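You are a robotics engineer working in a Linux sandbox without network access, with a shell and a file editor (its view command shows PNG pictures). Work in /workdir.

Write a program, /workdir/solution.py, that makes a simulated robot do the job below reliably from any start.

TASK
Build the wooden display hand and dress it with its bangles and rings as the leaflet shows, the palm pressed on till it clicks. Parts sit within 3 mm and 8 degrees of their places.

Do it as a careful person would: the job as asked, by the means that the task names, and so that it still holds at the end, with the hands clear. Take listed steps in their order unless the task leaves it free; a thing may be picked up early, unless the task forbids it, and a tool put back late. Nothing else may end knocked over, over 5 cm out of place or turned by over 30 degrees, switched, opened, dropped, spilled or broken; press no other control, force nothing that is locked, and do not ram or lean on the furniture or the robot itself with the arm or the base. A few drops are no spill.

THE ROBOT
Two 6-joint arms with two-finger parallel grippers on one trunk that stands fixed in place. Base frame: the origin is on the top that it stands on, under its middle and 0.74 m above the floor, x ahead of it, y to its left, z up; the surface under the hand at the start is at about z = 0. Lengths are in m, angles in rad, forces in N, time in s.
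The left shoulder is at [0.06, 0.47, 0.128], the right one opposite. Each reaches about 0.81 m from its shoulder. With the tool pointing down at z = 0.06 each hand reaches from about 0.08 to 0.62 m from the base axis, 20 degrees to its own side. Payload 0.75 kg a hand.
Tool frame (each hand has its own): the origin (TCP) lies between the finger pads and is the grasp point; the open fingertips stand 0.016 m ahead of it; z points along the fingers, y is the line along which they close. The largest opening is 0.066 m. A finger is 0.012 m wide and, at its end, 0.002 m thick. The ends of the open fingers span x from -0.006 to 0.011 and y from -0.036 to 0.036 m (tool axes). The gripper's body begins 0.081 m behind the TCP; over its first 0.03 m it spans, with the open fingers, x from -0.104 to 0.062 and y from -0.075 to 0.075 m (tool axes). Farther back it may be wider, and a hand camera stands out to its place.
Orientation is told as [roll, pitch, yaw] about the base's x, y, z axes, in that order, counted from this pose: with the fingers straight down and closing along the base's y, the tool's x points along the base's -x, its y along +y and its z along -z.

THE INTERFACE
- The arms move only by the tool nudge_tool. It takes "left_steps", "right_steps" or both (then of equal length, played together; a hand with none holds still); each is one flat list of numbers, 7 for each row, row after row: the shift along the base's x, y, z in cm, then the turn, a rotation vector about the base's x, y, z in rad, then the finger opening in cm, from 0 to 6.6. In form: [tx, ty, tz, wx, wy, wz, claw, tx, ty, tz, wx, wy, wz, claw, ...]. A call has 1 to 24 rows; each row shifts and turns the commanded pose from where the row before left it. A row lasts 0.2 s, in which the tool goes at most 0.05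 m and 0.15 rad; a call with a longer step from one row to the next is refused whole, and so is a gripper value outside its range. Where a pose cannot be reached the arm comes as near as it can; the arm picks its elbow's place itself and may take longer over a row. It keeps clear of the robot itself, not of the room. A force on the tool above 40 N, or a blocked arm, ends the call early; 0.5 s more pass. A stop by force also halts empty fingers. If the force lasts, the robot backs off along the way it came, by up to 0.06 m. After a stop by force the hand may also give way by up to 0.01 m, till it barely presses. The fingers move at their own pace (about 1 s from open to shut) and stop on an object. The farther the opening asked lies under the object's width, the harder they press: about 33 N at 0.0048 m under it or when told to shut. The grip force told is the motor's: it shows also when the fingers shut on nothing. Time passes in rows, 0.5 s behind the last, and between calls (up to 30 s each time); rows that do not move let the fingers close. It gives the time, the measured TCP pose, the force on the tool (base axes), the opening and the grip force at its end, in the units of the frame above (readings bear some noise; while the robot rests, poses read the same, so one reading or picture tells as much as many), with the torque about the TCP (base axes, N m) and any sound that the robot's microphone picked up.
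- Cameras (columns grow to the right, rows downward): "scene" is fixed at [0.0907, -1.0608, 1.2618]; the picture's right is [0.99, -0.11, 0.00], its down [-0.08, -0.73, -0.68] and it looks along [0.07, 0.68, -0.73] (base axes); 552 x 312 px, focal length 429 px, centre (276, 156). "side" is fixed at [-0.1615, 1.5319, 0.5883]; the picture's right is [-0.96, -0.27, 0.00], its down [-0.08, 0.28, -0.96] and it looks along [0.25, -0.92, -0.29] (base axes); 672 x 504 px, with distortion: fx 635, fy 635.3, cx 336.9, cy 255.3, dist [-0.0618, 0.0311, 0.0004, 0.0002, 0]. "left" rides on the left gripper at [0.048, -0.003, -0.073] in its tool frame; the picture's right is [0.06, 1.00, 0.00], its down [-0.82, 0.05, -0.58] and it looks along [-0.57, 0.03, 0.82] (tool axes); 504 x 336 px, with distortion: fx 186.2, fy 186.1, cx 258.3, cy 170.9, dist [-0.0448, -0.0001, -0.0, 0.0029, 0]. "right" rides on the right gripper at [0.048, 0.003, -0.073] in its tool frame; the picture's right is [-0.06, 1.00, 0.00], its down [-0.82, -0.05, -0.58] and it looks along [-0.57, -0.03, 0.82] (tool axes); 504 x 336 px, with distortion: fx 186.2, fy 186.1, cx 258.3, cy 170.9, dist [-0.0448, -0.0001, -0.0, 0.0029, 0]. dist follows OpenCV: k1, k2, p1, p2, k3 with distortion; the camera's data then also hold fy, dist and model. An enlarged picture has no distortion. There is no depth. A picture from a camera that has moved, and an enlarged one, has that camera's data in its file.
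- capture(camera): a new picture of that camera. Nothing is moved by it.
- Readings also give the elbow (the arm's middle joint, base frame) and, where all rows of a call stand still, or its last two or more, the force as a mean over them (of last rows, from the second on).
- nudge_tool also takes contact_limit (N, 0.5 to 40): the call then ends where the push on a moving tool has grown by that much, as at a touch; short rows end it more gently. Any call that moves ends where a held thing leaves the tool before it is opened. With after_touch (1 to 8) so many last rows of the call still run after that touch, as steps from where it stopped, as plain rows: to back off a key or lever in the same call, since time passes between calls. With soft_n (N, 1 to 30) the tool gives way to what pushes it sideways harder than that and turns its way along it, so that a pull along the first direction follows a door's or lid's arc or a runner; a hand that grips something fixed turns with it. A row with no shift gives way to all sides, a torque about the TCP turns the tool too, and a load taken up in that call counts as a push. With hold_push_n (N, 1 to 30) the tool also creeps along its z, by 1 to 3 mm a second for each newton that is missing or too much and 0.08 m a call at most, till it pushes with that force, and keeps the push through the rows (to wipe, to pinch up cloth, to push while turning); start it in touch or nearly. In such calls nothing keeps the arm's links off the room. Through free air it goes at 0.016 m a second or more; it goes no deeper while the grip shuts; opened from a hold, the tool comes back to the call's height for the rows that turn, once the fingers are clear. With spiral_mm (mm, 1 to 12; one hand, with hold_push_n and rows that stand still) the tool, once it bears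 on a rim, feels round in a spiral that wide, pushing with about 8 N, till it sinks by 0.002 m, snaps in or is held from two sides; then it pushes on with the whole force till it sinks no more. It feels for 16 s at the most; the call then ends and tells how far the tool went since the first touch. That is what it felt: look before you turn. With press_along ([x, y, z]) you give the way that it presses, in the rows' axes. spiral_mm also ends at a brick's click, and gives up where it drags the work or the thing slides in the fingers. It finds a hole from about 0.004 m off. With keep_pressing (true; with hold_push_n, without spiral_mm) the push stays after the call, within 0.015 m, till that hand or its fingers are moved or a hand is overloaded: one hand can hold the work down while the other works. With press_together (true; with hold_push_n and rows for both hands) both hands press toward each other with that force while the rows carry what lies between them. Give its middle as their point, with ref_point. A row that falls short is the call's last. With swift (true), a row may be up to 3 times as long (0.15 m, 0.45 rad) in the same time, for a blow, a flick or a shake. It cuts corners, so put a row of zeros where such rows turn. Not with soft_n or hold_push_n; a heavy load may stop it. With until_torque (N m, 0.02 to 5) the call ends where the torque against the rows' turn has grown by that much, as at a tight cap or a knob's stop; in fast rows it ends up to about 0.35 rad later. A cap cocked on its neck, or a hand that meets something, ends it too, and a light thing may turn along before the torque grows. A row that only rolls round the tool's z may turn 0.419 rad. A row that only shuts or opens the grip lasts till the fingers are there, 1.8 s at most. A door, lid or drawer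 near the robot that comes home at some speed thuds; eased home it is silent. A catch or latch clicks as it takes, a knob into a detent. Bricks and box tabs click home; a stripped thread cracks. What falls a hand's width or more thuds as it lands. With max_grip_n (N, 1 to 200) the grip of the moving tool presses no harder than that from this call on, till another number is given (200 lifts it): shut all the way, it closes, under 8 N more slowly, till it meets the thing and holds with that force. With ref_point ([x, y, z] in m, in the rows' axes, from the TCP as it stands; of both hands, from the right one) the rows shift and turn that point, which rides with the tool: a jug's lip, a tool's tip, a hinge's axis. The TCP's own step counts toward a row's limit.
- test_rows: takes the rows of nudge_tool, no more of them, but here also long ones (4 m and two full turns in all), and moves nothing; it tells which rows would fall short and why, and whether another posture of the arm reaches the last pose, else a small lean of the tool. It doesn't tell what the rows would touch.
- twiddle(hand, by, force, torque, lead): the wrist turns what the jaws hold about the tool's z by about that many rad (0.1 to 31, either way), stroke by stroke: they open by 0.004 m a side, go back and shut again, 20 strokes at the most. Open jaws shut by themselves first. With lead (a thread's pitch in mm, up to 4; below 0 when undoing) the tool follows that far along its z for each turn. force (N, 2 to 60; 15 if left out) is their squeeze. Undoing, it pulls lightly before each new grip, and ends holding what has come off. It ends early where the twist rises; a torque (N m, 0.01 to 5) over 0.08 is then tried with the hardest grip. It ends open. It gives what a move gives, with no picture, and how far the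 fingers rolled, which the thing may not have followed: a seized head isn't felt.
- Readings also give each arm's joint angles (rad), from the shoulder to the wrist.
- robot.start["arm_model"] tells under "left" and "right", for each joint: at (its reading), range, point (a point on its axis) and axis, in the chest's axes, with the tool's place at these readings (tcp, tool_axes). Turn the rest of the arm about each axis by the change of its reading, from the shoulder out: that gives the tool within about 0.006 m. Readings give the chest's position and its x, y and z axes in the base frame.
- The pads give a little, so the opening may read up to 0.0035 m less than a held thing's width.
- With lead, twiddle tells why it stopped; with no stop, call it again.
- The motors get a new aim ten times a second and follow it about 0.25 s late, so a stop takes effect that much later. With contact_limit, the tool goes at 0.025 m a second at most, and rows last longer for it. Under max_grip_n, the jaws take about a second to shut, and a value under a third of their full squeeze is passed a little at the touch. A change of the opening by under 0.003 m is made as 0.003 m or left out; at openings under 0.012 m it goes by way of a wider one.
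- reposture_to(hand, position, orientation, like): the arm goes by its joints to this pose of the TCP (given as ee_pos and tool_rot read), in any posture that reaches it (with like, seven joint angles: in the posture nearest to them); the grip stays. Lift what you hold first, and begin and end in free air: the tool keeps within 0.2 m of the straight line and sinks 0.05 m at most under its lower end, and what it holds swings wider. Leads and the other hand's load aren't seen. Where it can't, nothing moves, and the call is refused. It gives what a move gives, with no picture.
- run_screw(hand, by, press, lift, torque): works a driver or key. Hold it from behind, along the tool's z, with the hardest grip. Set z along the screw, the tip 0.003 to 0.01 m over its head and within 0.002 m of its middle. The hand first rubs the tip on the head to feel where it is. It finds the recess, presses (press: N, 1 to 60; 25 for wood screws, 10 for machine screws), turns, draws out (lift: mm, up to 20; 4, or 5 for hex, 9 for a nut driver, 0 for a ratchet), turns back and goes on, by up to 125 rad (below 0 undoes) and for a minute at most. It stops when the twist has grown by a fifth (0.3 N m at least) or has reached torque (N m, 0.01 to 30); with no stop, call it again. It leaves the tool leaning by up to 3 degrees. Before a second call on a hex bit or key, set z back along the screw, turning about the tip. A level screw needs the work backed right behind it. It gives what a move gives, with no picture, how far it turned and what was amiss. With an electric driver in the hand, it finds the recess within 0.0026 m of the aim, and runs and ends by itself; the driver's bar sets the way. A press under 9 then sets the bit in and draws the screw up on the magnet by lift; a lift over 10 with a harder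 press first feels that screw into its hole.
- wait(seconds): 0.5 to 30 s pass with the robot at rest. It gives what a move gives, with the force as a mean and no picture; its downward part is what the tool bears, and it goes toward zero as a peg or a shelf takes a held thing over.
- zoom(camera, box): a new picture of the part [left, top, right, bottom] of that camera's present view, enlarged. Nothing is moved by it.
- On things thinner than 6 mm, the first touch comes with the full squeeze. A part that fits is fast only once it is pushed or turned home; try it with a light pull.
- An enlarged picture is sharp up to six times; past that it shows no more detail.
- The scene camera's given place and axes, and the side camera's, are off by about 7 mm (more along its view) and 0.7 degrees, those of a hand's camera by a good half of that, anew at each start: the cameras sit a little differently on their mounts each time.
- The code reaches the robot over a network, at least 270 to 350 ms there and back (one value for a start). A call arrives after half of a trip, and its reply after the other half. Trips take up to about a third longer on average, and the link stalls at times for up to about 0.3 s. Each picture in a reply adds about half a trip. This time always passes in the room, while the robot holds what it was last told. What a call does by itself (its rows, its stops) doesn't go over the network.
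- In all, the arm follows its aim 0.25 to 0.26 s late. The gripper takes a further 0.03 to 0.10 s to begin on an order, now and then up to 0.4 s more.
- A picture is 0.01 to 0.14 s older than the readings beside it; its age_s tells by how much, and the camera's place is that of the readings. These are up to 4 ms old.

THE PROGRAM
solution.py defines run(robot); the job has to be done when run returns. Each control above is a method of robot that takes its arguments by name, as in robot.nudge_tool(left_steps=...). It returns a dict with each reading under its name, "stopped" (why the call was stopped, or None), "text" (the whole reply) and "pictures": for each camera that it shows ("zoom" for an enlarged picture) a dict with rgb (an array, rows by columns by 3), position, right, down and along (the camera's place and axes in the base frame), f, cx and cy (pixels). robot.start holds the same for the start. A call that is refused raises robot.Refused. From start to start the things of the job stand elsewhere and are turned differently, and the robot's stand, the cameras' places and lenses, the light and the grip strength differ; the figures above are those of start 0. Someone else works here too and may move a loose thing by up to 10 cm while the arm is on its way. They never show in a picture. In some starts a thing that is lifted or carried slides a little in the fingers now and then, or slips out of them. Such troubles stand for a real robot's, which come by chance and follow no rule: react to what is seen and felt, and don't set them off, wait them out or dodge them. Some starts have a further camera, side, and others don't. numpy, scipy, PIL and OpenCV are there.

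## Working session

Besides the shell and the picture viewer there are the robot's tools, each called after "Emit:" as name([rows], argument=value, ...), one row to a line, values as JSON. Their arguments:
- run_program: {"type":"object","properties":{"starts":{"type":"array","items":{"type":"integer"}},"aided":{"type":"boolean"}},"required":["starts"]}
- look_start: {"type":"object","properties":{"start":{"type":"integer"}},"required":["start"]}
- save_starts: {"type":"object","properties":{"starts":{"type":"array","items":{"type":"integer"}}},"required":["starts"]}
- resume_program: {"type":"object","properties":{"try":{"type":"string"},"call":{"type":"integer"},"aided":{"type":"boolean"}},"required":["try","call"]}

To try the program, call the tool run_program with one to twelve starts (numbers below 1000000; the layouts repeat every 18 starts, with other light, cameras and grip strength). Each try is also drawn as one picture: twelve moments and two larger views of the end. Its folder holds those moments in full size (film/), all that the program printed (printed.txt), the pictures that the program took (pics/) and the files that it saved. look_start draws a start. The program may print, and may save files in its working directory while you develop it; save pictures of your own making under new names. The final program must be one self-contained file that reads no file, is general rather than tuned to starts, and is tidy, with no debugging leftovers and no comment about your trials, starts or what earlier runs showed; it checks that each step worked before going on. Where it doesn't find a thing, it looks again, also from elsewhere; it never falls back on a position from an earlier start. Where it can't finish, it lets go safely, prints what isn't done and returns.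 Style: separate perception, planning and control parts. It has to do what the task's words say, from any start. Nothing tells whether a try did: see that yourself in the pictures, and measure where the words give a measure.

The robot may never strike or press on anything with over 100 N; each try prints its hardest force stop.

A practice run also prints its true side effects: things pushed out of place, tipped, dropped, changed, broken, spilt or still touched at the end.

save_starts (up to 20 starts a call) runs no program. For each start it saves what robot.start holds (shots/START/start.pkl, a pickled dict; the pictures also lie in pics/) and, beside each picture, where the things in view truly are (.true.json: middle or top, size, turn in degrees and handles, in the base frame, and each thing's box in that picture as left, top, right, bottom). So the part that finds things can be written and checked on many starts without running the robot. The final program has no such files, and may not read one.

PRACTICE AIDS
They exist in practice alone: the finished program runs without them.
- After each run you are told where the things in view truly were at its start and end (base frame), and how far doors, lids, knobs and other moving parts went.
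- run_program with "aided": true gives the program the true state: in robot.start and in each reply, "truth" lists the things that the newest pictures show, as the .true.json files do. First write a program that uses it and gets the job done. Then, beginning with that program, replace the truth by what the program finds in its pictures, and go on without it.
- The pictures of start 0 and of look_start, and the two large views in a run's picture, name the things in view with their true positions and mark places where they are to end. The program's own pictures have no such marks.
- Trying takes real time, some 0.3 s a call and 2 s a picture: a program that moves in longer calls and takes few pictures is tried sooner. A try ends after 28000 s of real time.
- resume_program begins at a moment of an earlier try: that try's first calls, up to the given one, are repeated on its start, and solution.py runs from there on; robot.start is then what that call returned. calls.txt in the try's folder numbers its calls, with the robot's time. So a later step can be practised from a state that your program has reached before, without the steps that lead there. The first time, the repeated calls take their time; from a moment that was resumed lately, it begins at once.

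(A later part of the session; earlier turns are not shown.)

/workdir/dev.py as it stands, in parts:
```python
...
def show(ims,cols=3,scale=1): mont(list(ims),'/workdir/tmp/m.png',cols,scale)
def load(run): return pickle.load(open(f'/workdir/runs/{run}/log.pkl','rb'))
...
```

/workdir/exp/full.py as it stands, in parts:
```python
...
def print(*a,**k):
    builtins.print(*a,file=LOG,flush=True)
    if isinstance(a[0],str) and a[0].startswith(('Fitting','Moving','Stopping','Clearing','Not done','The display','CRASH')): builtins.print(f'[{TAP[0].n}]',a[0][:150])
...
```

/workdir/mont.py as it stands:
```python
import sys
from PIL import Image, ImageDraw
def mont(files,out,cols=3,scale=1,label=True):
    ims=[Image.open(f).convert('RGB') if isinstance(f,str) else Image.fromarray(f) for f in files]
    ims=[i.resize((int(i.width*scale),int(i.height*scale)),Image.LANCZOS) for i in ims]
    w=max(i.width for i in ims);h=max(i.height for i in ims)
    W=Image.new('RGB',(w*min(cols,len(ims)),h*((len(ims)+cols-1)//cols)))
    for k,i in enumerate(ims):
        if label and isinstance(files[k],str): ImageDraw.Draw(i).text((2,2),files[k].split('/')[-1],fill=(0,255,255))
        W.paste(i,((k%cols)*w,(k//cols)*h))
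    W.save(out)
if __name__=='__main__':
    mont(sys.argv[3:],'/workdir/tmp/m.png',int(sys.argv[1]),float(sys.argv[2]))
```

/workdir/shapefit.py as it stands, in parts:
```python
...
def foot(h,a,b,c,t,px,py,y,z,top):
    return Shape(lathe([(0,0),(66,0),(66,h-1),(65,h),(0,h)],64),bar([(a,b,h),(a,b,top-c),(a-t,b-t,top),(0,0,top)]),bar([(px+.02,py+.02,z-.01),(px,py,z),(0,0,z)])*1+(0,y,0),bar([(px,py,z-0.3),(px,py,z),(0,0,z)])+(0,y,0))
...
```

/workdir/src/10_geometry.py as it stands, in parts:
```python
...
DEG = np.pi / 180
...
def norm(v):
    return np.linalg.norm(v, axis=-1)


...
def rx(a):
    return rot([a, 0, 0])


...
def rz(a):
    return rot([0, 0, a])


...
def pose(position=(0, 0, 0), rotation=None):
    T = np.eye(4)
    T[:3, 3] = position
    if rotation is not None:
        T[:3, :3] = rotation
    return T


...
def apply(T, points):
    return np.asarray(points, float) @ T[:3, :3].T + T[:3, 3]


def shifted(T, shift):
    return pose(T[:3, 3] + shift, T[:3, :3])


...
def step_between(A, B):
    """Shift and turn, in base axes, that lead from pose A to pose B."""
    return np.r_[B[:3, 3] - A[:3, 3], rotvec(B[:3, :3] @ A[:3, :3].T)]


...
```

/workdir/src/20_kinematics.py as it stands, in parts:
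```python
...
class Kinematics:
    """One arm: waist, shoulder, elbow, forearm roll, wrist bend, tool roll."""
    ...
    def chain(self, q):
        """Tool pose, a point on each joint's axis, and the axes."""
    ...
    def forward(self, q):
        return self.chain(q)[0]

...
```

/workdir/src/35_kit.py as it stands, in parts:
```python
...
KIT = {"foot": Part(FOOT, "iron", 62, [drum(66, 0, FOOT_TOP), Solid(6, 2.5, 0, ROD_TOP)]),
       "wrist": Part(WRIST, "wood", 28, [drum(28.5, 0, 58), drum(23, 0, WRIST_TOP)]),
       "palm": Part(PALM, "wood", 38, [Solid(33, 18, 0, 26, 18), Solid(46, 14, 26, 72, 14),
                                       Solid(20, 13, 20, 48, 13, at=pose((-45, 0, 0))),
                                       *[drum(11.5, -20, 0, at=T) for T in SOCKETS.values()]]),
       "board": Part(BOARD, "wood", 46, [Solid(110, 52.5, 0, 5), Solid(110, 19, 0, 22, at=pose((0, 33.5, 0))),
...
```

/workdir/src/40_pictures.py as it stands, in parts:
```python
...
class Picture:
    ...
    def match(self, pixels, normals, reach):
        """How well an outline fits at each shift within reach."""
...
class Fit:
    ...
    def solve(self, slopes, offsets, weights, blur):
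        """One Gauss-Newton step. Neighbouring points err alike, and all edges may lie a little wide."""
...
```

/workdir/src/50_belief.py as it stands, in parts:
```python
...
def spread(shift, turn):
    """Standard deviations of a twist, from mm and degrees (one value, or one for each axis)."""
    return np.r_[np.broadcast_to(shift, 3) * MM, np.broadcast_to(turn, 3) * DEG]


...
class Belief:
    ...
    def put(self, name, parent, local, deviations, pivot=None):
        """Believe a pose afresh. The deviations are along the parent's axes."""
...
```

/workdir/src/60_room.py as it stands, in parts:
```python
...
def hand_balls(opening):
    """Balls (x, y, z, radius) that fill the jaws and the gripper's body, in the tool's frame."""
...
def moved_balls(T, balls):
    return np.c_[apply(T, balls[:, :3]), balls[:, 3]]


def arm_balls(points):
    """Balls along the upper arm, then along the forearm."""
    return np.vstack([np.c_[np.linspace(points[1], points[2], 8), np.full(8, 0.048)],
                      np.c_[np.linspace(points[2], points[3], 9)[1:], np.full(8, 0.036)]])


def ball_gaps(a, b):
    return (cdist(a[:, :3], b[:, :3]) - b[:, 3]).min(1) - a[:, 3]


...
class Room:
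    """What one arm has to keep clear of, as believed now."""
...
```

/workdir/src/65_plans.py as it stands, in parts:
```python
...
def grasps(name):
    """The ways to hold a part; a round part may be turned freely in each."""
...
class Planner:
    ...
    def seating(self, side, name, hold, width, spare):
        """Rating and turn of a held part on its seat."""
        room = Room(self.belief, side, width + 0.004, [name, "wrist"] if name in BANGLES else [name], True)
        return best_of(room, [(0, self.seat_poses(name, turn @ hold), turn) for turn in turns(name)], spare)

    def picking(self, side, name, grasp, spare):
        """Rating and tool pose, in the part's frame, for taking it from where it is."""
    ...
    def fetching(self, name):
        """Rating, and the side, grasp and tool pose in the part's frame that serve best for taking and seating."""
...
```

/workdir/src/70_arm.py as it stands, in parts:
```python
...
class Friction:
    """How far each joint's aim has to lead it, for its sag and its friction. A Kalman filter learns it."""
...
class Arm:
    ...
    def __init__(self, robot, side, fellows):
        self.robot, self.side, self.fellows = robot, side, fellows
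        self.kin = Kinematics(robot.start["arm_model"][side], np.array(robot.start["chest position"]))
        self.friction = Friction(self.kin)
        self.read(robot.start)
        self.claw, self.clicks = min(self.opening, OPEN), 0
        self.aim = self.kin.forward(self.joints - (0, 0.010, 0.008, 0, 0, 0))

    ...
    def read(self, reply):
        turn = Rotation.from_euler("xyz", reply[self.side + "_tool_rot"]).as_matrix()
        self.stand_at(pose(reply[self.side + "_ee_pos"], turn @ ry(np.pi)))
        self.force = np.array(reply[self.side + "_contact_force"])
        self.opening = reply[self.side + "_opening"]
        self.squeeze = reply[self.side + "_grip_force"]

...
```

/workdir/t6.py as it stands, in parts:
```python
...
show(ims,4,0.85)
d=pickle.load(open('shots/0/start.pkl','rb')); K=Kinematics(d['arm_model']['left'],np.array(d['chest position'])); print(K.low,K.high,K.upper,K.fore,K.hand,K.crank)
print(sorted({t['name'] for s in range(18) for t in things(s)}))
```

View /workdir/tmp/m.png

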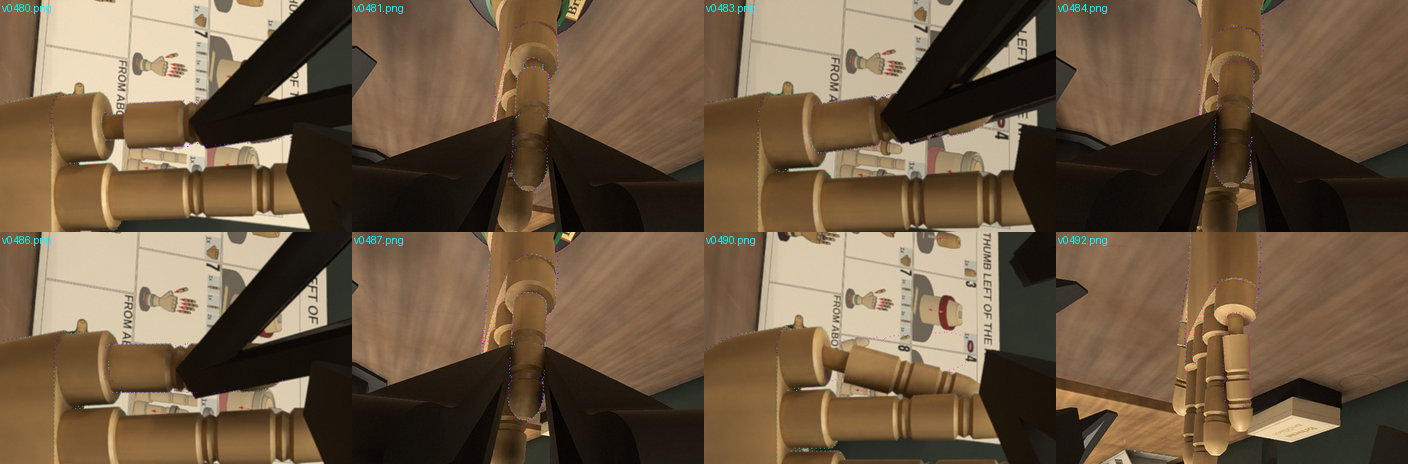

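```bash
cd /workdir && a=runs/026_start134; b=runs/026_start125; python3 mont.py 4 0.7 $a/v0284.png $a/v0288.png $a/v0572.png $a/v0575.png $(ls $b/v027[0-9].png | tail -2) $(ls $b/v029[0-9].png | tail -2); awk '/===== palm/,/\[322\]/' $b/log.txt | grep -v "foot:\|wrist:\|bangle" | cut -c1-150 | head -60
```

```text
===== palm
STATE 263
  [264] 408s r reach.go.travel rows 22 F [6.8 8.3 0.2] lead [  6  -2 -14  55   4  47] op 44.5/0
    [265] r palm: ok sup 0.90 sh 0.83 sur 1.5 d [-0.9  0.1 -0.5] -> [ 369.3 -112.7   18.9] [93.5 18.  16.7]
    [266] r palm: ok sup 0.91 sh 0.89 sur 0.8 d [-0.  -0.2  0. ] -> [ 369.3 -112.6   18.9] [93.5 17.9 16.6]
  [267] 411s r take.grasp.line rows 4 F [1.3 2.2 5.7] lead [  0  30 -19  77   7  25] op 28.6/0
    [268] r palm: ok sup 0.90 sh 0.77 sur 0.9 d [-0.1 -0.4 -0.5] -> [ 369.3 -112.2   18.8] [93.5 17.8 16.6]
  [269] 413s r take.grasp.settle rows 2 F [1.9 2.9 4.4] lead [  5  30 -20  59   6  40] op 28.6/0
  [270] 414s r take.grasp.settle rows 2 F [4.3 4.1 1.9] lead [ 10  17 -24  64   6  34] op 28.6/0
  [271] 415s r take.grasp.settle rows 2 F [-2.8 -2.9 -4.6] lead [  5  13 -37  61   2  36] op 28.6/0
  [272] 416s r take.grasp.settle rows 2 F [ 4.7  5.2 -0.6] lead [  2   8 -21  74   3  24] op 28.6/0
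  [273] 418s r take.grasp.settle rows 2 F [ 5.9  7.2 -1.3] lead [  7   2 -19  59   6  40] op 28.6/0
  [274] 419s r take.grasp.settle rows 2 F [ 6.9  5.9 -2.7] lead [ 10  -3 -18  64   3  33] op 28.6/0
  [275] 420s r take.grasp.settle rows 2 F [ 6.5  6.5 -1.8] lead [  8  -3 -18  56   3  45] op 28.6/0
  [276] 421s r take.grasp.settle rows 2 F [ 4.3  4.  -3.1] lead [  7  -2 -22  72   5  23] op 28.6/0
  [277] 425s r take.grasp.line rows 13 F [-5.9 -9.7  9.1] lead [ 14  35 -34  81   0  26] op 28.6/0
  [278] 426s r take.grasp.grip rows 1 F [-3.9 -4.6  2.4] lead [  8  28 -32  78   6  20] op 0.0/26
  [279] 428s r take.grasp.grip rows 1 F [ 2.6 -0.8  2.8] lead [ 16  30 -30  83  14  19] op 28.2/0
Fitting the palm: the jaws did not close on the palm.
  [280] 430s l withdraw.go.travel rows 5 F [-1.2 -1.5 -7.1] lead [  0 -23 -20  -7   7  -3] op 66.0/0
  [281] 432s r recover.withdraw.line rows 8 F [-0.4 -0.6 -6.9] lead [  8   2 -32  60  10  44] op 28.9/0
  [282] 434s r withdraw.go.travel rows 7 F [-1.7  0.1 -7.1] lead [  7  -1 -28  42  12  71] op 28.9/0
  [283] 438s r reach.go.travel rows 12 F [ -3.8 -10.8  -2.4] lead [ 14  50 -78  20  58  77] op 66.0/0
    [284] MOVED palm
    [284] r palm: ok sup 0.87 sh 1.00 sur 1.8 d [12.2  0.2 -9.4] -> [375.3 -99.6  18.8] [93.9 14.  13.3]
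  [285] 442s r reach.go.travel rows 14 F [ 6.1  8.4 -0.2] lead [  3  -4 -10  64  -8  43] op 44.9/0
    [286] r palm: ok sup 0.89 sh 0.78 sur 1.0 d [ 0.9 -0.4 -0.9] -> [375.9 -98.6  18.8] [94.  14.1 13.5]
    [287] r palm: ok sup 0.94 sh 0.83 sur 0.7 d [ 0.1 -0.2 -0.1] -> [376.1 -98.2  18.8] [94.  14.1 13.4]
  [288] 445s r take.grasp.line rows 4 F [1.1 2.  4.8] lead [  4  27 -16  72   0  23] op 28.9/0
    [289] r palm: ok sup 0.90 sh 0.76 sur 0.6 d [ 0.2 -0.1 -0.1] -> [376.3 -98.   18.8] [94.  14.1 13.4]
  [290] 447s r take.grasp.settle rows 2 F [-5.1 -7.3  0.9] lead [  7  27 -33  74  -4  22] op 28.9/0
  [291] 448s r take.grasp.settle rows 2 F [-3.9 -4.6  1.1] lead [  1  25 -31  76  -2  20] op 28.9/0
  [292] 449s r take.grasp.settle rows 2 F [ 0.   1.7 -4.4] lead [  3  -5 -30  76  -2  18] op 28.9/0
  [293] 450s r take.grasp.settle rows 2 F [ 7.2  7.8 -2.1] lead [  4  -5 -22  73   5  19] op 28.9/0
  [294] 452s r take.grasp.settle rows 2 F [ 3.8  2.6 -4.4] lead [ 11  -4 -22  62   3  34] op 28.9/0
  [295] 453s r take.grasp.settle rows 2 F [ 5.   6.  -2.3] lead [ 10  -4 -22  67   0  28] op 28.9/0
  [296] 454s r take.grasp.settle rows 2 F [ 3.8  3.9 -3.3] lead [  4  -4 -23  84  -3  10] op 28.9/0
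  [297] 455s r take.grasp.settle rows 2 F [ 0.3  1.4 -5. ] lead [  5  -3 -35  74   5  26] op 28.9/0
  [298] 458s r take.grasp.line rows 9 F [ -5.8 -11.9  14. ] lead [ 16  48 -27  96   4  11] op 29.6/2
  [299] 459s r take.grasp.grip rows 1 F [-1.2 -1.3  2.3] lead [  8  24 -21  81   3  17] op 0.0/26
  [300] 461s r take.grasp.grip rows 1 F [2.8 1.9 3.5] lead [  6  23 -24  88   8   7] op 28.9/0
Fitting the palm: the jaws did not close on the palm.
  [301] 463s r recover.withdraw.line rows 8 F [-0.3 -1.1 -8. ] lead [  5  -7 -29  75   8  22] op 28.9/0
  [302] 465s r withdraw.go.travel rows 6 F [ 1.   0.5 -6.7] lead [  4  -4 -33  44  15  59] op 28.9/0
  [303] 469s r reach.go.travel rows 12 F [ -4.7 -13.   -3.6] lead [  9  54 -96  23  66  73] op 66.0/0
    [304] MOVED palm
    [304] r palm: ok sup 0.85 sh 1.00 sur 1.3 d [  6.4  -0.  -10.6] -> [378.2 -86.8  18.8] [93.6 17.  16.2]
  [305] 472s r reach.go.travel rows 11 F [ 6.1  9.8 -0.4] lead [ -2  -8 -17  61  -3  46] op 44.9/0
    [306] r palm: ok sup 0.87 sh 0.80 sur 1.0 d [ 1.5  0.1 -0.7] -> [379.1 -86.1  18.8] [93.7 17.  16.2]
    [307] r palm: ok sup 0.90 sh 0.84 sur 0.9 d [-0.1 -0.5 -0. ] -> [379.  -85.7  18.8] [93.6 17.1 16.3]
  [308] 475s r take.grasp.line rows 4 F [1.6 2.8 4.2] lead [  3  27 -22  51   5  50] op 28.9/0
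    [309] r palm: ok sup 0.91 sh 0.74 sur 0.9 d [ 0.3 -0.2 -0. ] -> [379.5 -85.3  18.8] [93.6 17.1 16.3]
  [310] 477s r take.grasp.settle rows 2 F [0.  1.  3.5] lead [  7  26 -21  65  -3  39] op 28.9/0
  [311] 478s r take.grasp.settle rows 2 F [1.4 0.3 3.4] lead [  5  24 -22  66   4  38] op 28.9/0
  [312] 480s r take.grasp.line rows 5 F [0.4 2.1 5.5] lead [  1  28 -25  64   5  37] op 28.9/0
  [313] 481s r take.grasp.grip rows 1 F [0.5 2.3 8. ] lead [  3  27 -26  63   8  39] op 22.8/32
  [314] 483s r take.shift.line rows 7 F [ 0.2 -1.2 -7.8] lead [  4  -9 -43  65  15  35] op 21.8/33
  [315] 485s r take.shift.line rows 4 F [-0.4 -1.3 -7.7] lead [  3  -8 -39  56  12  42] op 21.8/33
    [316] MOVED palm
    [316] r palm: ok sup 0.85 sh 0.69 sur 2.2 d [ -1.1 -14.6   0.3] -> [81.1 29.6 31.7] [-64.2 -62.7  35. ]ls: cannot access 'runs/026_start125/v027[0-9].png': No such file or directory
ls: cannot access 'runs/026_start125/v029[0-9].png': No such file or directory
```

View /workdir/tmp/m.png

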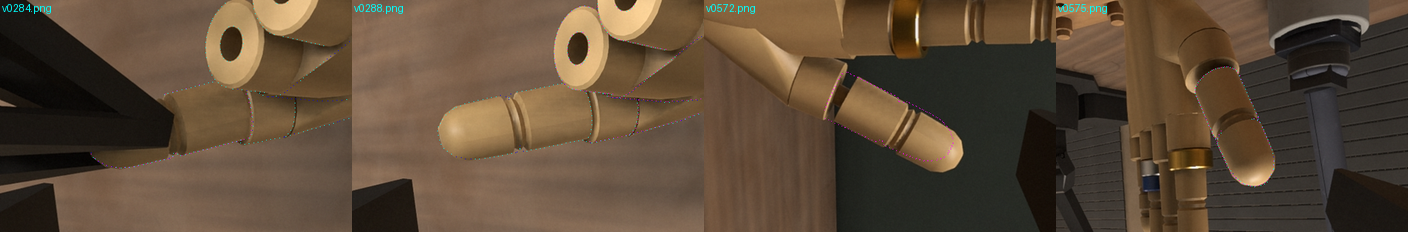

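```bash
cd /workdir && cat > t20.py <<'E'
import sys,glob,re,numpy as np
for d in sorted(glob.glob(f'runs/{sys.argv[1]}_*')):
    L=open(d+'/log.txt').read().split('\n'); seen=set(); hist={'l':[],'r':[]}
    for l in L:
        m=re.match(r'\s+\[(\d+)\] \d+s (\w) (\S+) rows (\d+) F \[(.*?)\] lead \[(.*?)\]',l)
        if m:
            lead=np.array(m[6].split(),float); s=m[2]; hist[s].append(l[:130])
            if 'travel' in m[3] and np.abs(lead[3:]).max()>32 and s not in seen:
                seen.add(s); print(d); print('\n'.join(hist[s][-3:]))
    print(d[-8:],[l[:200] for l in L if 'REPLY' in l and 'snap' not in l][:3])
E
python3 t20.py 026; python3 t20.py 025 | head -40; grep -h "advance.press.grip" runs/02[456]*/log.txt | wc -l
```

```text
start120 []
runs/026_start122
  [353] 561s r watch.go.travel rows 19 F [-0.5  0.9  4.2] lead [ -6  14   1  -8 -15  12] op 65.3/0
  [397] 617s r park.go.travel rows 15 F [7.4 2.  4. ] lead [ 24 -25  21  -1  -8  24] op 65.3/0
  [399] 625s r watch.go.travel rows 13 F [ 2.3 -1.6  2.8] lead [  6  32  -6  25  -5 -33] op 65.3/0
start122 []
runs/026_start124
  [363] 584s r watch.go.travel rows 14 F [0.3 1.4 3.6] lead [ -4   8  14 -23 -20   7] op 65.3/0
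  [364] 587s r watch.go.travel rows 13 F [0.4 0.5 3.6] lead [-14   4  15 -30 -13  17] op 65.3/0
  [400] 640s r watch.go.travel rows 6 F [-1.9  8.4 -2.9] lead [-20 -14  16 -49  -5  39] op 65.3/0
start124 []
runs/026_start125
  [64] 112s r slide.let_go.line rows 14 F [ 1.7 -0.1 -6.1] lead [ 27  13 -77 -23  64 110] op 35.7/0
  [65] 115s r stand_foot.withdraw.line rows 8 F [ 3.1 11.4  1.1] lead [ 31  16 -57 -34  62 116] op 35.7/0
  [66] 119s r park.go.travel rows 15 F [7.1 1.6 4.6] lead [ 74 -32  34 -44  -7 149] op 35.7/0
start125 ["  [57] REPLY None ['right hand out of reach, approached as far as the arm can: row 4 (row 4: the arm would meet the other arm; short by 0.004 m and 0.035 rad)']"]
start127 []
runs/026_start130
  [291] 466s r fit.let_go.grip rows 1 F [ 0.5 -0.1  1.1] lead [ -2   1   0  12 -26 -20] op 29.4/0
  [292] 468s r fit.let_go.line rows 8 F [ 2.1 10.5 -5.8] lead [  4 -67   5  33 -40 -56] op 29.7/0
  [322] 524s r watch.go.travel rows 9 F [ 0.   8.8 -6.4] lead [  9 -52 -12  57 -34 -75] op 65.8/0
start130 ['  [291] REPLY None ["right hand out of reach, approached as far as the arm can: row 1 (row 1: the arm can\'t take that pose from this posture; short by 0.0 m and 0.052 rad)"]']
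runs/026_start134
  [471] 721s r fit.let_go.line rows 8 F [-0.1  1.  -6. ] lead [ -3 -32  -9  -1  -8  -2] op 29.4/0
  [489] 753s r watch.go.travel rows 13 F [3.8 7.6 2. ] lead [  4 -26  13 -31 -18  20] op 66.0/0
  [490] 756s r watch.go.travel rows 13 F [0.6 9.2 0.6] lead [ -9 -17   6 -49 -10  40] op 66.0/0
start134 []
runs/026_start136
  [140] 242s r fit.let_go.grip rows 1 F [0.6 2.5 4.2] lead [  3  11  -2  -6 -12   9] op 63.7/0
  [141] 244s r fit.let_go.line rows 8 F [-0.1  0.2 -5.6] lead [  5 -26 -16  -5  -3   6] op 63.7/0
  [143] 249s r reach.go.travel rows 12 F [ 6.1  6.3 -0.9] lead [ 13 -10   9   2 -33   7] op 44.6/0
start136 []
start108 []
start110 []
start111 []
start113 []
start114 ["  [216] REPLY stopped in row 4 (right hand): the held thing left the tool; the commanded pose is now the measured one ['stopped in row 4 (right hand): the held thing left the tool; the commanded pose "]
runs/025_start115
  [549] 842s l park.go.travel rows 17 F [ 7.6 -1.2  4.2] lead [ -2 -12   4   0  -7 -12] op 44.8/0
  [551] 852s l watch.go.travel rows 21 F [-1.  -0.6  4.3] lead [  3  20  -5  17 -21  -9] op 65.7/0
  [552] 857s l watch.go.travel rows 21 F [ 0.1 -1.   1.8] lead [  5  10  -1  38  -6 -30] op 65.7/0
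start115 []
start118 []
start119 []
28
```

```bash
cd /workdir && cat > t21.py <<'E'
from dev import *
import pickle,sys
ims=[]
for d in ['026_start122','026_start124','026_start125','026_start134','026_start136','026_start127']:
    M=pickle.load(open(f'runs/{d}/moves.pkl','rb')); st=pickle.load(open('shots/0/start.pkl','rb'))
    im=np.full((260,700,3),255,np.uint8)
    s='right'; kin=Kinematics(st['arm_model'][s],np.array(st['chest position'])); fr=Friction(kin)
    for m in M:
        if m['side']!=s: continue
        T=kin.forward(m['q']+fr.lead(m['q'],np.zeros(6))); e=step_between(T,m['aim']); e[3:]=T[:3,:3].T@e[3:]
        for k,c in enumerate([(255,0,0),(0,160,0),(0,0,255)]):
            cv2.circle(im,(m['n'],int(65-e[k]*2500)),1,c,-1); cv2.circle(im,(m['n'],int(195-e[3+k]*1000)),1,c,-1)
    im[65]=im[195]=0; cv2.putText(im,d,(2,12),0,0.45,(0,0,0)); ims.append(im)
show(ims,2,1)
E
python3 t21.py; python3 - <<'E'
import pickle
for s in (0,1,2,3): 
    st=pickle.load(open(f'/workdir/shots/{s}/start.pkl','rb')); print(st['chest position'],st['arm_model']['right']['point'][1])
E
```

```text
[0.0, 0.0, 0.128] [0.06, -0.47, 0.0]
[0.0001, -0.0001, 0.128] [0.06, -0.47, 0.0]
[-0.0002, -0.0, 0.128] [0.06, -0.47, 0.0]
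[0.0001, 0.0001, 0.1277] [0.06, -0.47, 0.0]
```

View /workdir/tmp/m.png

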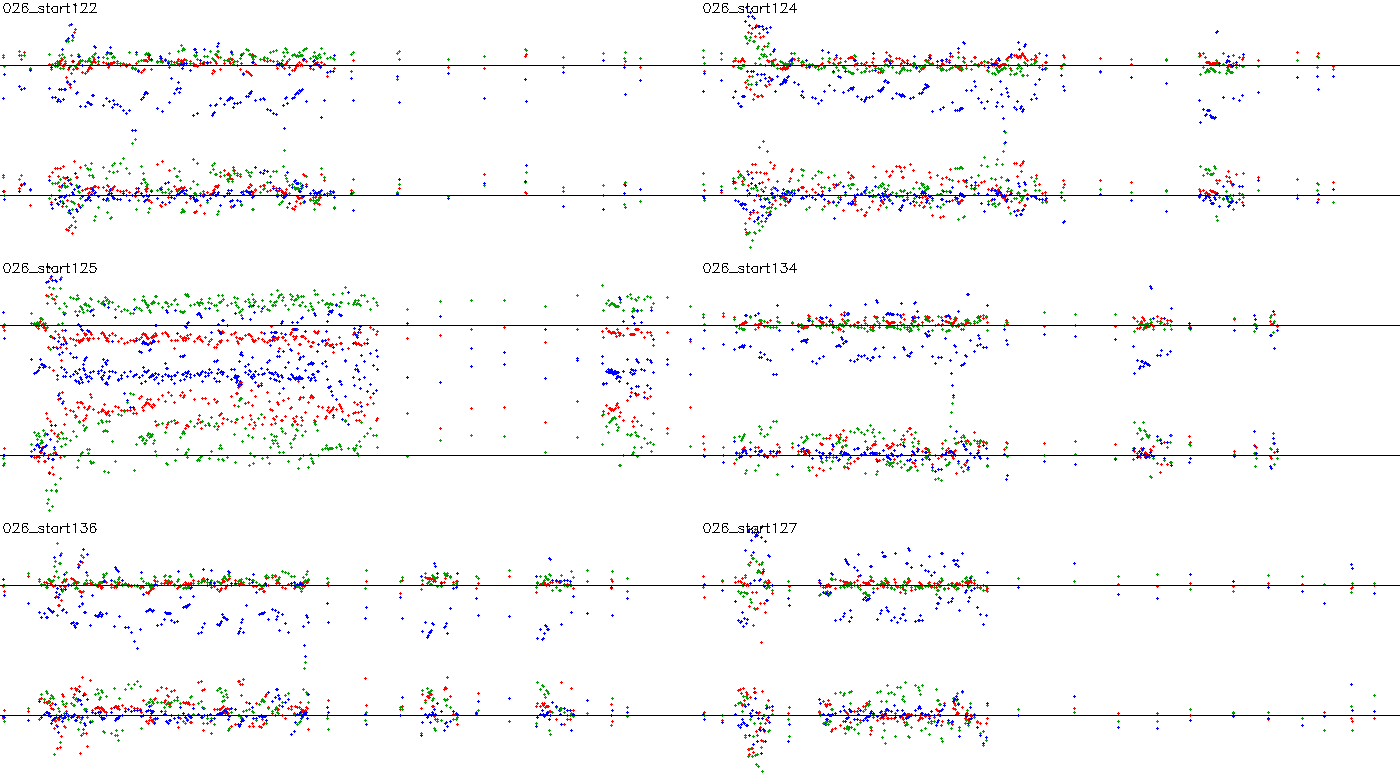

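```bash
cd /workdir && grep -h "out of reach" runs/026_start1{25,30}/log.txt | cut -c1-260; grep -E "^\s+\[(28[0-9]|29[0-2])\] [0-9]+s" runs/026_start130/log.txt | cut -c1-130; python3 - <<'E'
from dev import *
import pickle
np.set_printoptions(precision=2,suppress=True)
st=pickle.load(open('shots/0/start.pkl','rb')); kin=Kinematics(st['arm_model']['right'],np.array(st['chest position'])); print(kin.low,kin.high)
for m in pickle.load(open('runs/026_start130/moves.pkl','rb')):
    if 283<m['n']<293: print(m['n'],m['q'],kin.solve(m['aim']))
print([k for k in st])
E
```

```text
  [57] REPLY None ['right hand out of reach, approached as far as the arm can: row 4 (row 4: the arm would meet the other arm; short by 0.004 m and 0.035 rad)']
  [291] REPLY None ["right hand out of reach, approached as far as the arm can: row 1 (row 1: the arm can't take that pose from this posture; short by 0.0 m and 0.052 rad)"]
  [282] 457s r fit.lower.line rows 8 F [1.1 0.7 5.7] lead [ 3 -2  0 -2 -1 -3] op 21.6/32
  [285] 460s r fit.lower.line rows 2 F [-1.3  1.   5.3] lead [ -3  -1   1   2 -13  -7] op 21.6/33
  [288] 462s r fit.lower.line rows 2 F [ 0.3 -3.1  8.8] lead [ -4   1   1  11 -22 -18] op 21.6/33
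  [291] 466s r fit.let_go.grip rows 1 F [ 0.5 -0.1  1.1] lead [ -2   1   0  12 -26 -20] op 29.4/0
  [292] 468s r fit.let_go.line rows 8 F [ 2.1 10.5 -5.8] lead [  4 -67   5  33 -40 -56] op 29.7/0
[-2.99 -1.76  0.45 -2.99  0.2  -2.99] [2.99 1.16 3.05 2.99 2.14 2.99]
285 [ 1.46  0.48  1.9  -2.15  1.13 -0.21] [ 1.46  0.48  1.9  -2.15  1.12 -0.22]
288 [ 1.46  0.48  1.9  -2.15  1.13 -0.21] [ 1.46  0.48  1.9  -2.14  1.11 -0.22]
291 [ 1.46  0.48  1.9  -2.15  1.13 -0.2 ] [ 1.46  0.48  1.9  -2.14  1.11 -0.22]
292 [ 1.57  0.43  2.04 -2.1   1.27 -0.13] [ 1.58  0.36  2.04 -2.07  1.23 -0.18]
['stopped', 'text', 'time', 'left_ee_pos', 'left_tool_rot', 'left_contact_force', 'left_torque', 'left_opening', 'left_grip_force', 'left_joint angles', 'left_elbow', 'right_ee_pos', 'right_tool_rot', 'right_contact_force', 'right_torque', 'right_opening', 'right_grip_force', 'right_joint angles', 'right_elbow', 'chest position', 'chest axes', 'pictures', 'arm_model']
```

```bash
cd /workdir && cat > t22.py <<'E'
from dev import *
import pickle,glob,sys
np.set_printoptions(precision=2,suppress=True)
st=pickle.load(open('shots/0/start.pkl','rb')); K={s:Kinematics(st['arm_model'][s],np.array(st['chest position'])) for s in('left','right')}
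mast=np.vstack([np.c_[np.linspace((0, 0, 0.06), (-0.17, 0, 0.55), 18), np.full(18, 0.032)]])
def balls(s,q):
    T,p,_=K[s].chain(q); return np.vstack([moved_balls(T,hand_balls(0.05)),arm_balls(p)])
for d in sorted(glob.glob(f'runs/{sys.argv[1]}_*')):
    q={};out=[]
    for m in pickle.load(open(d+'/moves.pkl','rb')):
        q[m['side']]=m['q']
        if len(q)==2: out.append((round(ball_gaps(balls('left',q['left']),balls('right',q['right'])).min()*1e3),m['n'],round(ball_gaps(balls(m['side'],m['q']),mast).min()*1e3)))
    print(d,sorted(out)[:4],[o for o in out if (d[-3:],o[1]) in(('125',57),('125',56),('130',288),('130',282))])
E
python3 t22.py 026; python3 t22.py 025
```

```text
runs/026_start120 [(28, 516, 311), (28, 519, 311), (28, 559, 312), (29, 562, 312)] []
runs/026_start122 [(25, 499, 118), (28, 496, 118), (29, 422, 151), (29, 458, 137)] []
runs/026_start124 [(16, 232, 226), (27, 597, 295), (28, 600, 202), (28, 604, 197)] []
runs/026_start125 [(-7, 61, 167), (-6, 57, 184), (0, 62, 168), (1, 58, 186)] [(11, 56, 198), (-6, 57, 184)]
runs/026_start127 [(29, 644, 229), (29, 647, 229), (38, 641, 240), (39, 467, 223)] []
runs/026_start130 [(9, 488, 230), (10, 485, 231), (14, 479, 237), (14, 482, 237)] [(50, 282, 80), (51, 288, 80)]
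runs/026_start134 [(20, 488, 229), (29, 126, 176), (29, 129, 175), (35, 123, 182)] []
runs/026_start136 [(7, 87, 92), (13, 86, 79), (23, 561, 138), (25, 556, 141)] []
runs/025_start108 [(18, 156, 136), (26, 536, 279), (27, 170, 211), (30, 529, 282)] []
runs/025_start110 [(18, 49, 179), (18, 50, 179), (20, 48, 178), (21, 47, 177)] []
runs/025_start111 [(10, 67, 64), (10, 68, 64), (10, 69, 64), (14, 65, 66)] []
runs/025_start113 [(29, 601, 139), (32, 598, 142), (33, 595, 142), (34, 493, 187)] []
runs/025_start114 [(20, 486, 117), (23, 330, 222), (24, 327, 225), (25, 442, 126)] []
runs/025_start115 [(11, 383, 204), (14, 487, 59), (16, 484, 57), (17, 464, 54)] []
runs/025_start118 [(29, 590, 147), (31, 580, 150), (32, 587, 152), (33, 207, 111)] []
runs/025_start119 [(27, 301, 349), (28, 314, 352), (28, 505, 318), (28, 508, 314)] []
```

```bash
cd /workdir && python3 - <<'E'
from dev import *
import pickle
np.set_printoptions(precision=0,suppress=True)
st=pickle.load(open('shots/0/start.pkl','rb')); kin=Kinematics(st['arm_model']['right'],np.array(st['chest position'])); fr=Friction(kin)
for d,n in (('026_start125',57),('026_start130',291),('025_start114',216)):
    E=[]
    for m in pickle.load(open(f'runs/{d}/moves.pkl','rb')):
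        if m['side']!='right': continue
        T=kin.forward(m['q']+fr.lead(m['q'],np.zeros(6))); e=step_between(T,m['aim']); e[3:]=T[:3,:3].T@e[3:]; E.append((m['n'],*e*1e3))
        if n-2<=m['n']<=n+8 and d[-1]=='5' or m['n']==n:
            T=kin.forward(m['q']); e=step_between(T,m['aim']); e[3:]=T[:3,:3].T@e[3:]; print(m['n'],'aim-measured',e*1e3)
    E=np.array(E); print(d,np.median(E[E[:,0]<n-15,1:],0),np.median(E[E[:,0]>n+8,1:],0))
E
sed -n 55,62p runs/026_start125/calls.txt | cut -c1-200
```

```text
55 aim-measured [ 10.   1.  35. -16. -59.  39.]
56 aim-measured [ -8.  15.  35. -53. -66.   9.]
57 aim-measured [-20.  25.   9.  -5. -13.  90.]
58 aim-measured [-2.  4. 11. 35. -7. 69.]
59 aim-measured [ -4.  11.   5.  35.  -2. 113.]
60 aim-measured [ -8.  18.  35. -26. -45.  67.]
61 aim-measured [-13.  23.  10.  -5. -11. 100.]
62 aim-measured [-1.  5.  6. 37. -0. 63.]
63 aim-measured [-3.  9.  9. 29. -6. 90.]
64 aim-measured [ -5.  10.  19.   9. -24.  96.]
65 aim-measured [ -6.   5.  11.  28. -13.  87.]
026_start125 [ -0.   1. -16.  -2.  15.   5.] [-5.  9. -8. 45. 15. 80.]
291 aim-measured [  0.   1.  -6.  -7. -28. -16.]
026_start130 [ 0. -1. -5.  2.  2. -1.] [ -2.  -0.  -1. -16. -40. -27.]
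216 aim-measured [-0. -0. -0.  0.  0. -0.]
025_start114 [ 1. -1. -5.  1.  3. -1.] [ -3.   0. -12.   4.  15.  12.]
55 96.3 s nudge_tool
56 97.5 s nudge_tool
57 99.1 s nudge_tool
58 100.3 s nudge_tool
59 102.9 s nudge_tool
60 104.3 s nudge_tool
61 106.1 s nudge_tool
62 107.3 s nudge_tool
```

```bash
cd /workdir
cat > st.py <<'E'
"""load a saved job state offline with the present src"""
from dev import *
import dev,pickle
class U(pickle.Unpickler):
    def persistent_load(s,k): return None if k=='robot' else getattr(dev,k)
def state(path):
    j=U(open(path,'rb')).load()[1]; j.troubles=(Trouble,); return j
np.set_printoptions(precision=2,suppress=True,linewidth=160)
E
grep -B7 -A12 "^Fitting the gold" runs/025_start115/log.txt | cut -c1-140 | grep -v travel; grep "GUESS little\| little: ok" runs/026_start130/log.txt | tail -14 | head -5 | cut -c1-150; python3 - <<'E'
from st import *
j=state('runs/026_start130/state454.pkl'); B=j.belief; P=j.work.planner
for yaw in range(0,360,45):
    T=pose((0,0,.007),rz(yaw*DEG)@rx(90*DEG)); T=shifted(T,(np.array([.416,.048,0])-apply(T,KIT['little'].shape.middle))*(1,1,0))
    B.put('little',None,T,spread(1,1))
    print(yaw,[[round(P.picking(s,'little',g,0.03)[0],1) for g in grasps('little')] for s in B.arms],P.fetching('little')[0])
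print([[round(P.seating(s,'little',g.pose,g.width,0.03)[0],1) for g in grasps('little')] for s in B.arms])
E
```

```text
    [530] r palm: ok sup 0.92 sh 0.50 sur 0.7 d [ 0.1 -0.2  0.1] -> [-1.3  2.1 96.7] [ 1.  -0.1 -0.3]
    [530] MOVED index
    [530] r index: ok sup 0.94 sh 0.79 sur 3.5 d [-0.5  3.4  0.1] -> [-35.4   3.8  89.5] [1.3 0.2 0. ]
    [530] GUESS gold ring x10 sup 0.91 sh 1.00 sur 4.5 score 207 at [222.5 -11.  252.9] [  12.2   -5.  -134.7] 0.2s
    [532] l foot: NO sup 0.94 sh 0.13 sur 0.3 d [0.1 0.4 0.5] -> [195.6 -36.9  -1.2] [   0.5   -0.2 -134.9]
    [533] l gold ring: NO sup 0.11 sh 1.00 sur 1.0 d [-3.2  1.1 -1.1] -> [-1.8  0.1 67.7] [4.6 6.9 0. ]
Fitting the gold ring: the gold ring is not where it was.
    [535] r palm: ok sup 0.95 sh 0.49 sur 0.8 d [ 0.6  0.2 -0.1] -> [-1.3  2.1 96.7] [ 1.  -0.1 -0.3]
    [535] r index: ok sup 0.91 sh 0.85 sur 1.3 d [-0.1  0.2 -0.1] -> [-35.6   4.2  89.5] [ 1.6  0.4 -0.6]
    [535] GUESS gold ring x10 sup 0.86 sh 0.77 sur 2.1 score 109 at [223.4 -13.7 185.8] [  -2.4    0.9 -137.1] 0.2s
DONE gold ring [ 0.1 -0.7  0.7] 4.2 TRUE None
===== silver ring
STATE 535
    [538] r foot: NO sup 1.00 sh 0.14 sur 0.5 d [ 0.2  0.7 -0.1] -> [195.7 -36.9  -1.2] [   0.5   -0.2 -135.1]
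    [538] r board: NO sup 0.80 sh 0.86 sur 1.8 d [-1.4 -0.7 -1.1] -> [372.3 156.9   0.3] [   0.2    0.2 -120.1]
    [539] r silver ring: ok sup 0.96 sh 1.00 sur 1.1 d [-1.6 -0.7 -0.9] -> [ 70.1 -25.8  17.9] [ 0.1 -0.1 -0. ]
    [521] GUESS little x1 sup 0.50 sh 0.71 sur 2.3 score -18 at [311.  117.3  12.5] [-0.1  0.4 -0.1] 0.0s
    [521] GUESS little x24 sup 0.00 sh 0.89 sur 0.0 score -inf at [310.4 134.1   6.3] [89.9  0.3  0.2] 0.7s
    [526] GUESS little x1 sup 0.31 sh 1.00 sur 0.7 score -118 at [424.7  41.   13.4] [-0.  -0.2  0. ] 0.0s
    [526] GUESS little x24 sup 0.85 sh 1.00 sur 1.4 score 176 at [398.4  48.6   7.1] [65.9 74.2 74.3] 0.7s
    [528] l little: ok sup 0.84 sh 1.00 sur 0.7 d [-0.   0.  -1.2] -> [398.4  48.2   7.5] [66.4 74.  74.7]
0 [[-inf, -inf, -inf, -inf, -inf, -inf], [-inf, -inf, -inf, -inf, np.float64(-0.4), np.float64(-0.7)]] -1.2060877759520925
45 [[-inf, -inf, -inf, -inf, -inf, -inf], [-inf, -inf, -inf, -inf, -inf, -inf]] -inf
90 [[-inf, -inf, -inf, -inf, -inf, -inf], [-inf, -inf, -inf, -inf, -inf, -inf]] -inf
135 [[-inf, -inf, -inf, -inf, np.float64(-0.5), np.float64(-0.4)], [-inf, -inf, -inf, -inf, -inf, -inf]] 0.7627241985854155
180 [[-inf, -inf, -inf, -inf, np.float64(-0.2), np.float64(-0.3)], [-inf, -inf, -inf, -inf, -inf, -inf]] 1.008940446843554
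225 [[-inf, -inf, -inf, -inf, -inf, -inf], [-inf, -inf, -inf, -inf, -inf, -inf]] -inf
270 [[-inf, -inf, -inf, -inf, -inf, -inf], [-inf, -inf, -inf, -inf, -inf, -inf]] -inf
315 [[-inf, -inf, -inf, -inf, -inf, -inf], [-inf, -inf, -inf, -inf, np.float64(-0.8), np.float64(-1.2)]] -1.6797888261875136
[[np.float64(1.2), np.float64(1.5), np.float64(1.5), np.float64(1.4), np.float64(1.3), np.float64(1.2)], [-inf, -inf, -inf, -inf, -inf, np.float64(-0.5)]]
```

```bash
cd /workdir && for f in runs/*/log.txt runs/*/printed.txt; do n=$(grep -c "REPLY.*left the tool" $f); if [ $n -gt 0 ]; then echo $f $n $(grep -B60 "REPLY.*left the tool" $f | grep "=====\|SLIDE" | tail -1 | cut -c1-40); fi; done; for d in runs/02[456]*; do echo -n "$d: "; grep -E " (ok|NO) sup" $d/log.txt | python3 -c "
import sys,re,numpy as np
o=[]
for l in sys.stdin:
    m=re.match(r'\s+\[(\d+)\] \w (.*?): ok .* d \[(.*?)\]',l)
    if m and np.linalg.norm(np.array(m[3].split(),float))>(16 if m[2]=='palm' else 7): o.append(f'{m[1]}:{m[2][:7]}:{np.linalg.norm(np.array(m[3].split(),float)):.0f}')
print(' '.join(o[:12]))"; done
```

```text
runs/022_start1/log.txt 1 SLIDE left [352. 36.] 15 -> [280. 40.]
runs/022_start4/log.txt 3 SLIDE left [272. 127.] 78 -> [280. 80.]
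runs/025_start114/log.txt 1 ===== palm
runs/007_start8/printed.txt 2 ===== C
runs/008_start8/printed.txt 1 ===== (7, 6, 0, 0)
runs/016_start12/printed.txt 1 ===== foot
runs/016_start15/printed.txt 1 ===== foot
runs/016_start7/printed.txt 1 ===== foot
runs/024_start1: 8:foot:34 15:foot:29 15:board:13 15:white b:7 19:foot:10 38:foot:9
runs/024_start117: 16:palm:32 26:white b:8 165:white b:7
runs/024_start121: 15:foot:64 19:white b:7 32:green b:10 59:foot:14 90:foot:16 119:foot:9 140:foot:25 602:silver :12 603:silver :11
runs/024_start123: 21:palm:25 21:red ban:21 25:foot:7 27:red ban:9 27:wrist:12 30:board:9 30:wrist:12 87:foot:9 103:wrist:8 106:foot:22
runs/025_start108: 9:foot:24 17:foot:15 82:white b:14 122:white b:13 332:thumb:7
runs/025_start110: 15:foot:15
runs/025_start111: 17:board:21 17:red ban:18 29:board:10
runs/025_start113: 20:board:13 20:wrist:34 54:foot:9 54:wrist:16 68:wrist:9 85:wrist:7 103:wrist:8 105:wrist:8 115:foot:16 116:foot:16 144:foot:10 230:palm:16
runs/025_start114: 16:board:12 19:red ban:8 33:white b:9 38:white b:10 223:palm:20
runs/025_start115: 15:board:29 15:wrist:41 19:foot:8 26:foot:7 32:board:11 90:foot:8 176:foot:7
runs/025_start118: 25:foot:15 25:wrist:14 28:foot:15 41:board:12
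runs/025_start119: 13:board:10 16:board:10 19:white b:9 78:foot:14
runs/026_start120: 15:board:18 24:foot:10 213:palm:17
runs/026_start122: 20:foot:15 618:blue ri:9 619:blue ri:12
runs/026_start124: 16:board:8 22:foot:15 34:foot:10 36:foot:9 96:foot:7 146:board:8 446:third:7
runs/026_start125: 9:foot:9 17:foot:13 24:board:10 32:foot:10 92:wrist:11
runs/026_start127: 9:foot:22 16:red ban:8 36:foot:7 90:foot:8
runs/026_start130: 15:red ban:8 20:foot:13 20:red ban:8 20:white b:9 30:white b:10 32:board:9 70:foot:16 90:foot:13 187:foot:10
runs/026_start134: 15:board:10 21:foot:10 24:foot:14 35:foot:12 82:green b:8 99:green b:9
runs/026_start136: 25:foot:10 29:foot:21 34:board:11 67:foot:14 144:board:7
```

```bash
cd /workdir && f(){ awk -v a=$2 -v b=$3 'match($0,/\[[0-9]+\]/){n=substr($0,RSTART+1,RLENGTH-2)+0} n>=a&&n<=b' runs/$1/log.txt | grep -E "OFFSET|[0-9]s [lr] " | cut -c1-125; }; f 025_start115 513 530; echo; f 026_start122 610 628; a=runs/025_start115; b=runs/026_start122; python3 mont.py 4 0.7 $(ls $a/v052*.png | tail -3) $a/v0530.png $b/v0615.png $b/v0616.png $b/v0618.png $b/v0619.png
```

```text
  OFFSET gold ring before [ 0.3  0.9 75. ] now [-0.1  0.2 75.2] tilt 0.8 entry 66
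  [514] 789s l thread.dip.settle rows 2 F [ 0.9 -1.6  3.7] lead [  7  14 -19  -4   7   7] op 22.0/16
  [515] 790s l thread.dip.settle rows 2 F [-1.9  2.5  0.6] lead [  7   4 -17  -4  -5   8] op 22.0/16
  [516] 791s l thread.dip.settle rows 2 F [-1.1 -0.1 -5.6] lead [  8 -32  -9  -7  -7   8] op 22.0/16
  [517] 793s l thread.dip.settle rows 2 F [ 0.9 -1.5  4.2] lead [ 8  6 -4 -8 -4  4] op 22.0/16
  [518] 794s l thread.dip.settle rows 2 F [ 1.1 -2.6  4.6] lead [ 6  5 -9 -4 -2  4] op 22.0/16
  [519] 796s l fit.thread.dip rows 5 F [ 0.2 -1.4  4.3] lead [  6  11 -16  -5   2   3] op 22.0/15
  OFFSET gold ring before [-0.1  0.6 60.1] now [ 0.7  0.9 58.9] tilt 1.8 entry 66
  [522] 800s l fit.lower.line rows 9 F [  7.1 -12.4   3.9] lead [  2 -27  -8  -3  -9  -2] op 22.0/16
  OFFSET gold ring before [ 1.   0.2 35.3] now [ 0.9 -0.2 35.1] tilt 0.5 entry 66
  [525] 804s l fit.lower.line rows 10 F [ 2.9 -6.9 -0.3] lead [  6 -27  -6  -8  -9   7] op 22.0/16
  OFFSET gold ring before [0.4 1.1 5.4] now [-0.5  0.3  6.5] tilt 0.7 entry 66
  [528] 806s l fit.let_go.grip rows 1 F [  5.2 -11.4   3.8] lead [  3 -25  -9   0  -5   1] op 30.0/0
  [529] 809s l fit.let_go.line rows 8 F [ 0.1 -0.8 -6.4] lead [  5 -22 -30   0   4  -1] op 30.0/0

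  [610] 918s l thread.dip.settle rows 2 F [ 0.1 -1.2  3. ] lead [ 0 -8 -2  4  2 -4] op 21.8/18
  [611] 920s l fit.thread.dip rows 5 F [-0.8  3.9 -0.4] lead [-2 -3 -5  6 -2 -1] op 21.8/19
  OFFSET blue ring before [-0.2 -0.6 51.9] now [-0.2 -0.4 51.4] tilt 1.5 entry 57
  [614] 924s l fit.lower.line rows 9 F [  1.2 -18.3   5.3] lead [ -6 -47   2   7 -13  -6] op 21.8/18
  OFFSET blue ring before [-0.4 -1.2 26.7] now [-0.  -1.  26.8] tilt 0.5 entry 57
  [617] 928s l fit.lower.line rows 8 F [ -0.1 -15.7   3.9] lead [  1 -42   0   0 -11  -1] op 21.8/18
  OFFSET blue ring before [ 0.7 -1.2  6. ] now [ 1.9 -0.7 -7. ] tilt 10.9 entry 57
  [620] 930s l fit.let_go.grip rows 1 F [  0.8 -16.5   3.9] lead [  1 -39 -11   0   0   0] op 29.9/0
  [621] 933s l fit.let_go.line rows 8 F [ 0.6 15.  -7.3] lead [ -7   2 -19  14   3   3] op 29.9/0
  [623] 938s l park.go.travel rows 18 F [ 7.4 -2.   5.4] lead [  6 -22  -1  -5  -4   6] op 29.9/0
  [624] 943s r park.go.travel rows 18 F [ 0.3  1.9 -5.2] lead [ 21 -13   0 -11 -11  21] op 65.3/0
  [625] 947s r reach.go.travel rows 14 F [-12.3  -7.5  -2.3] lead [  6   8 -19   7   0  -6] op 65.3/0
```

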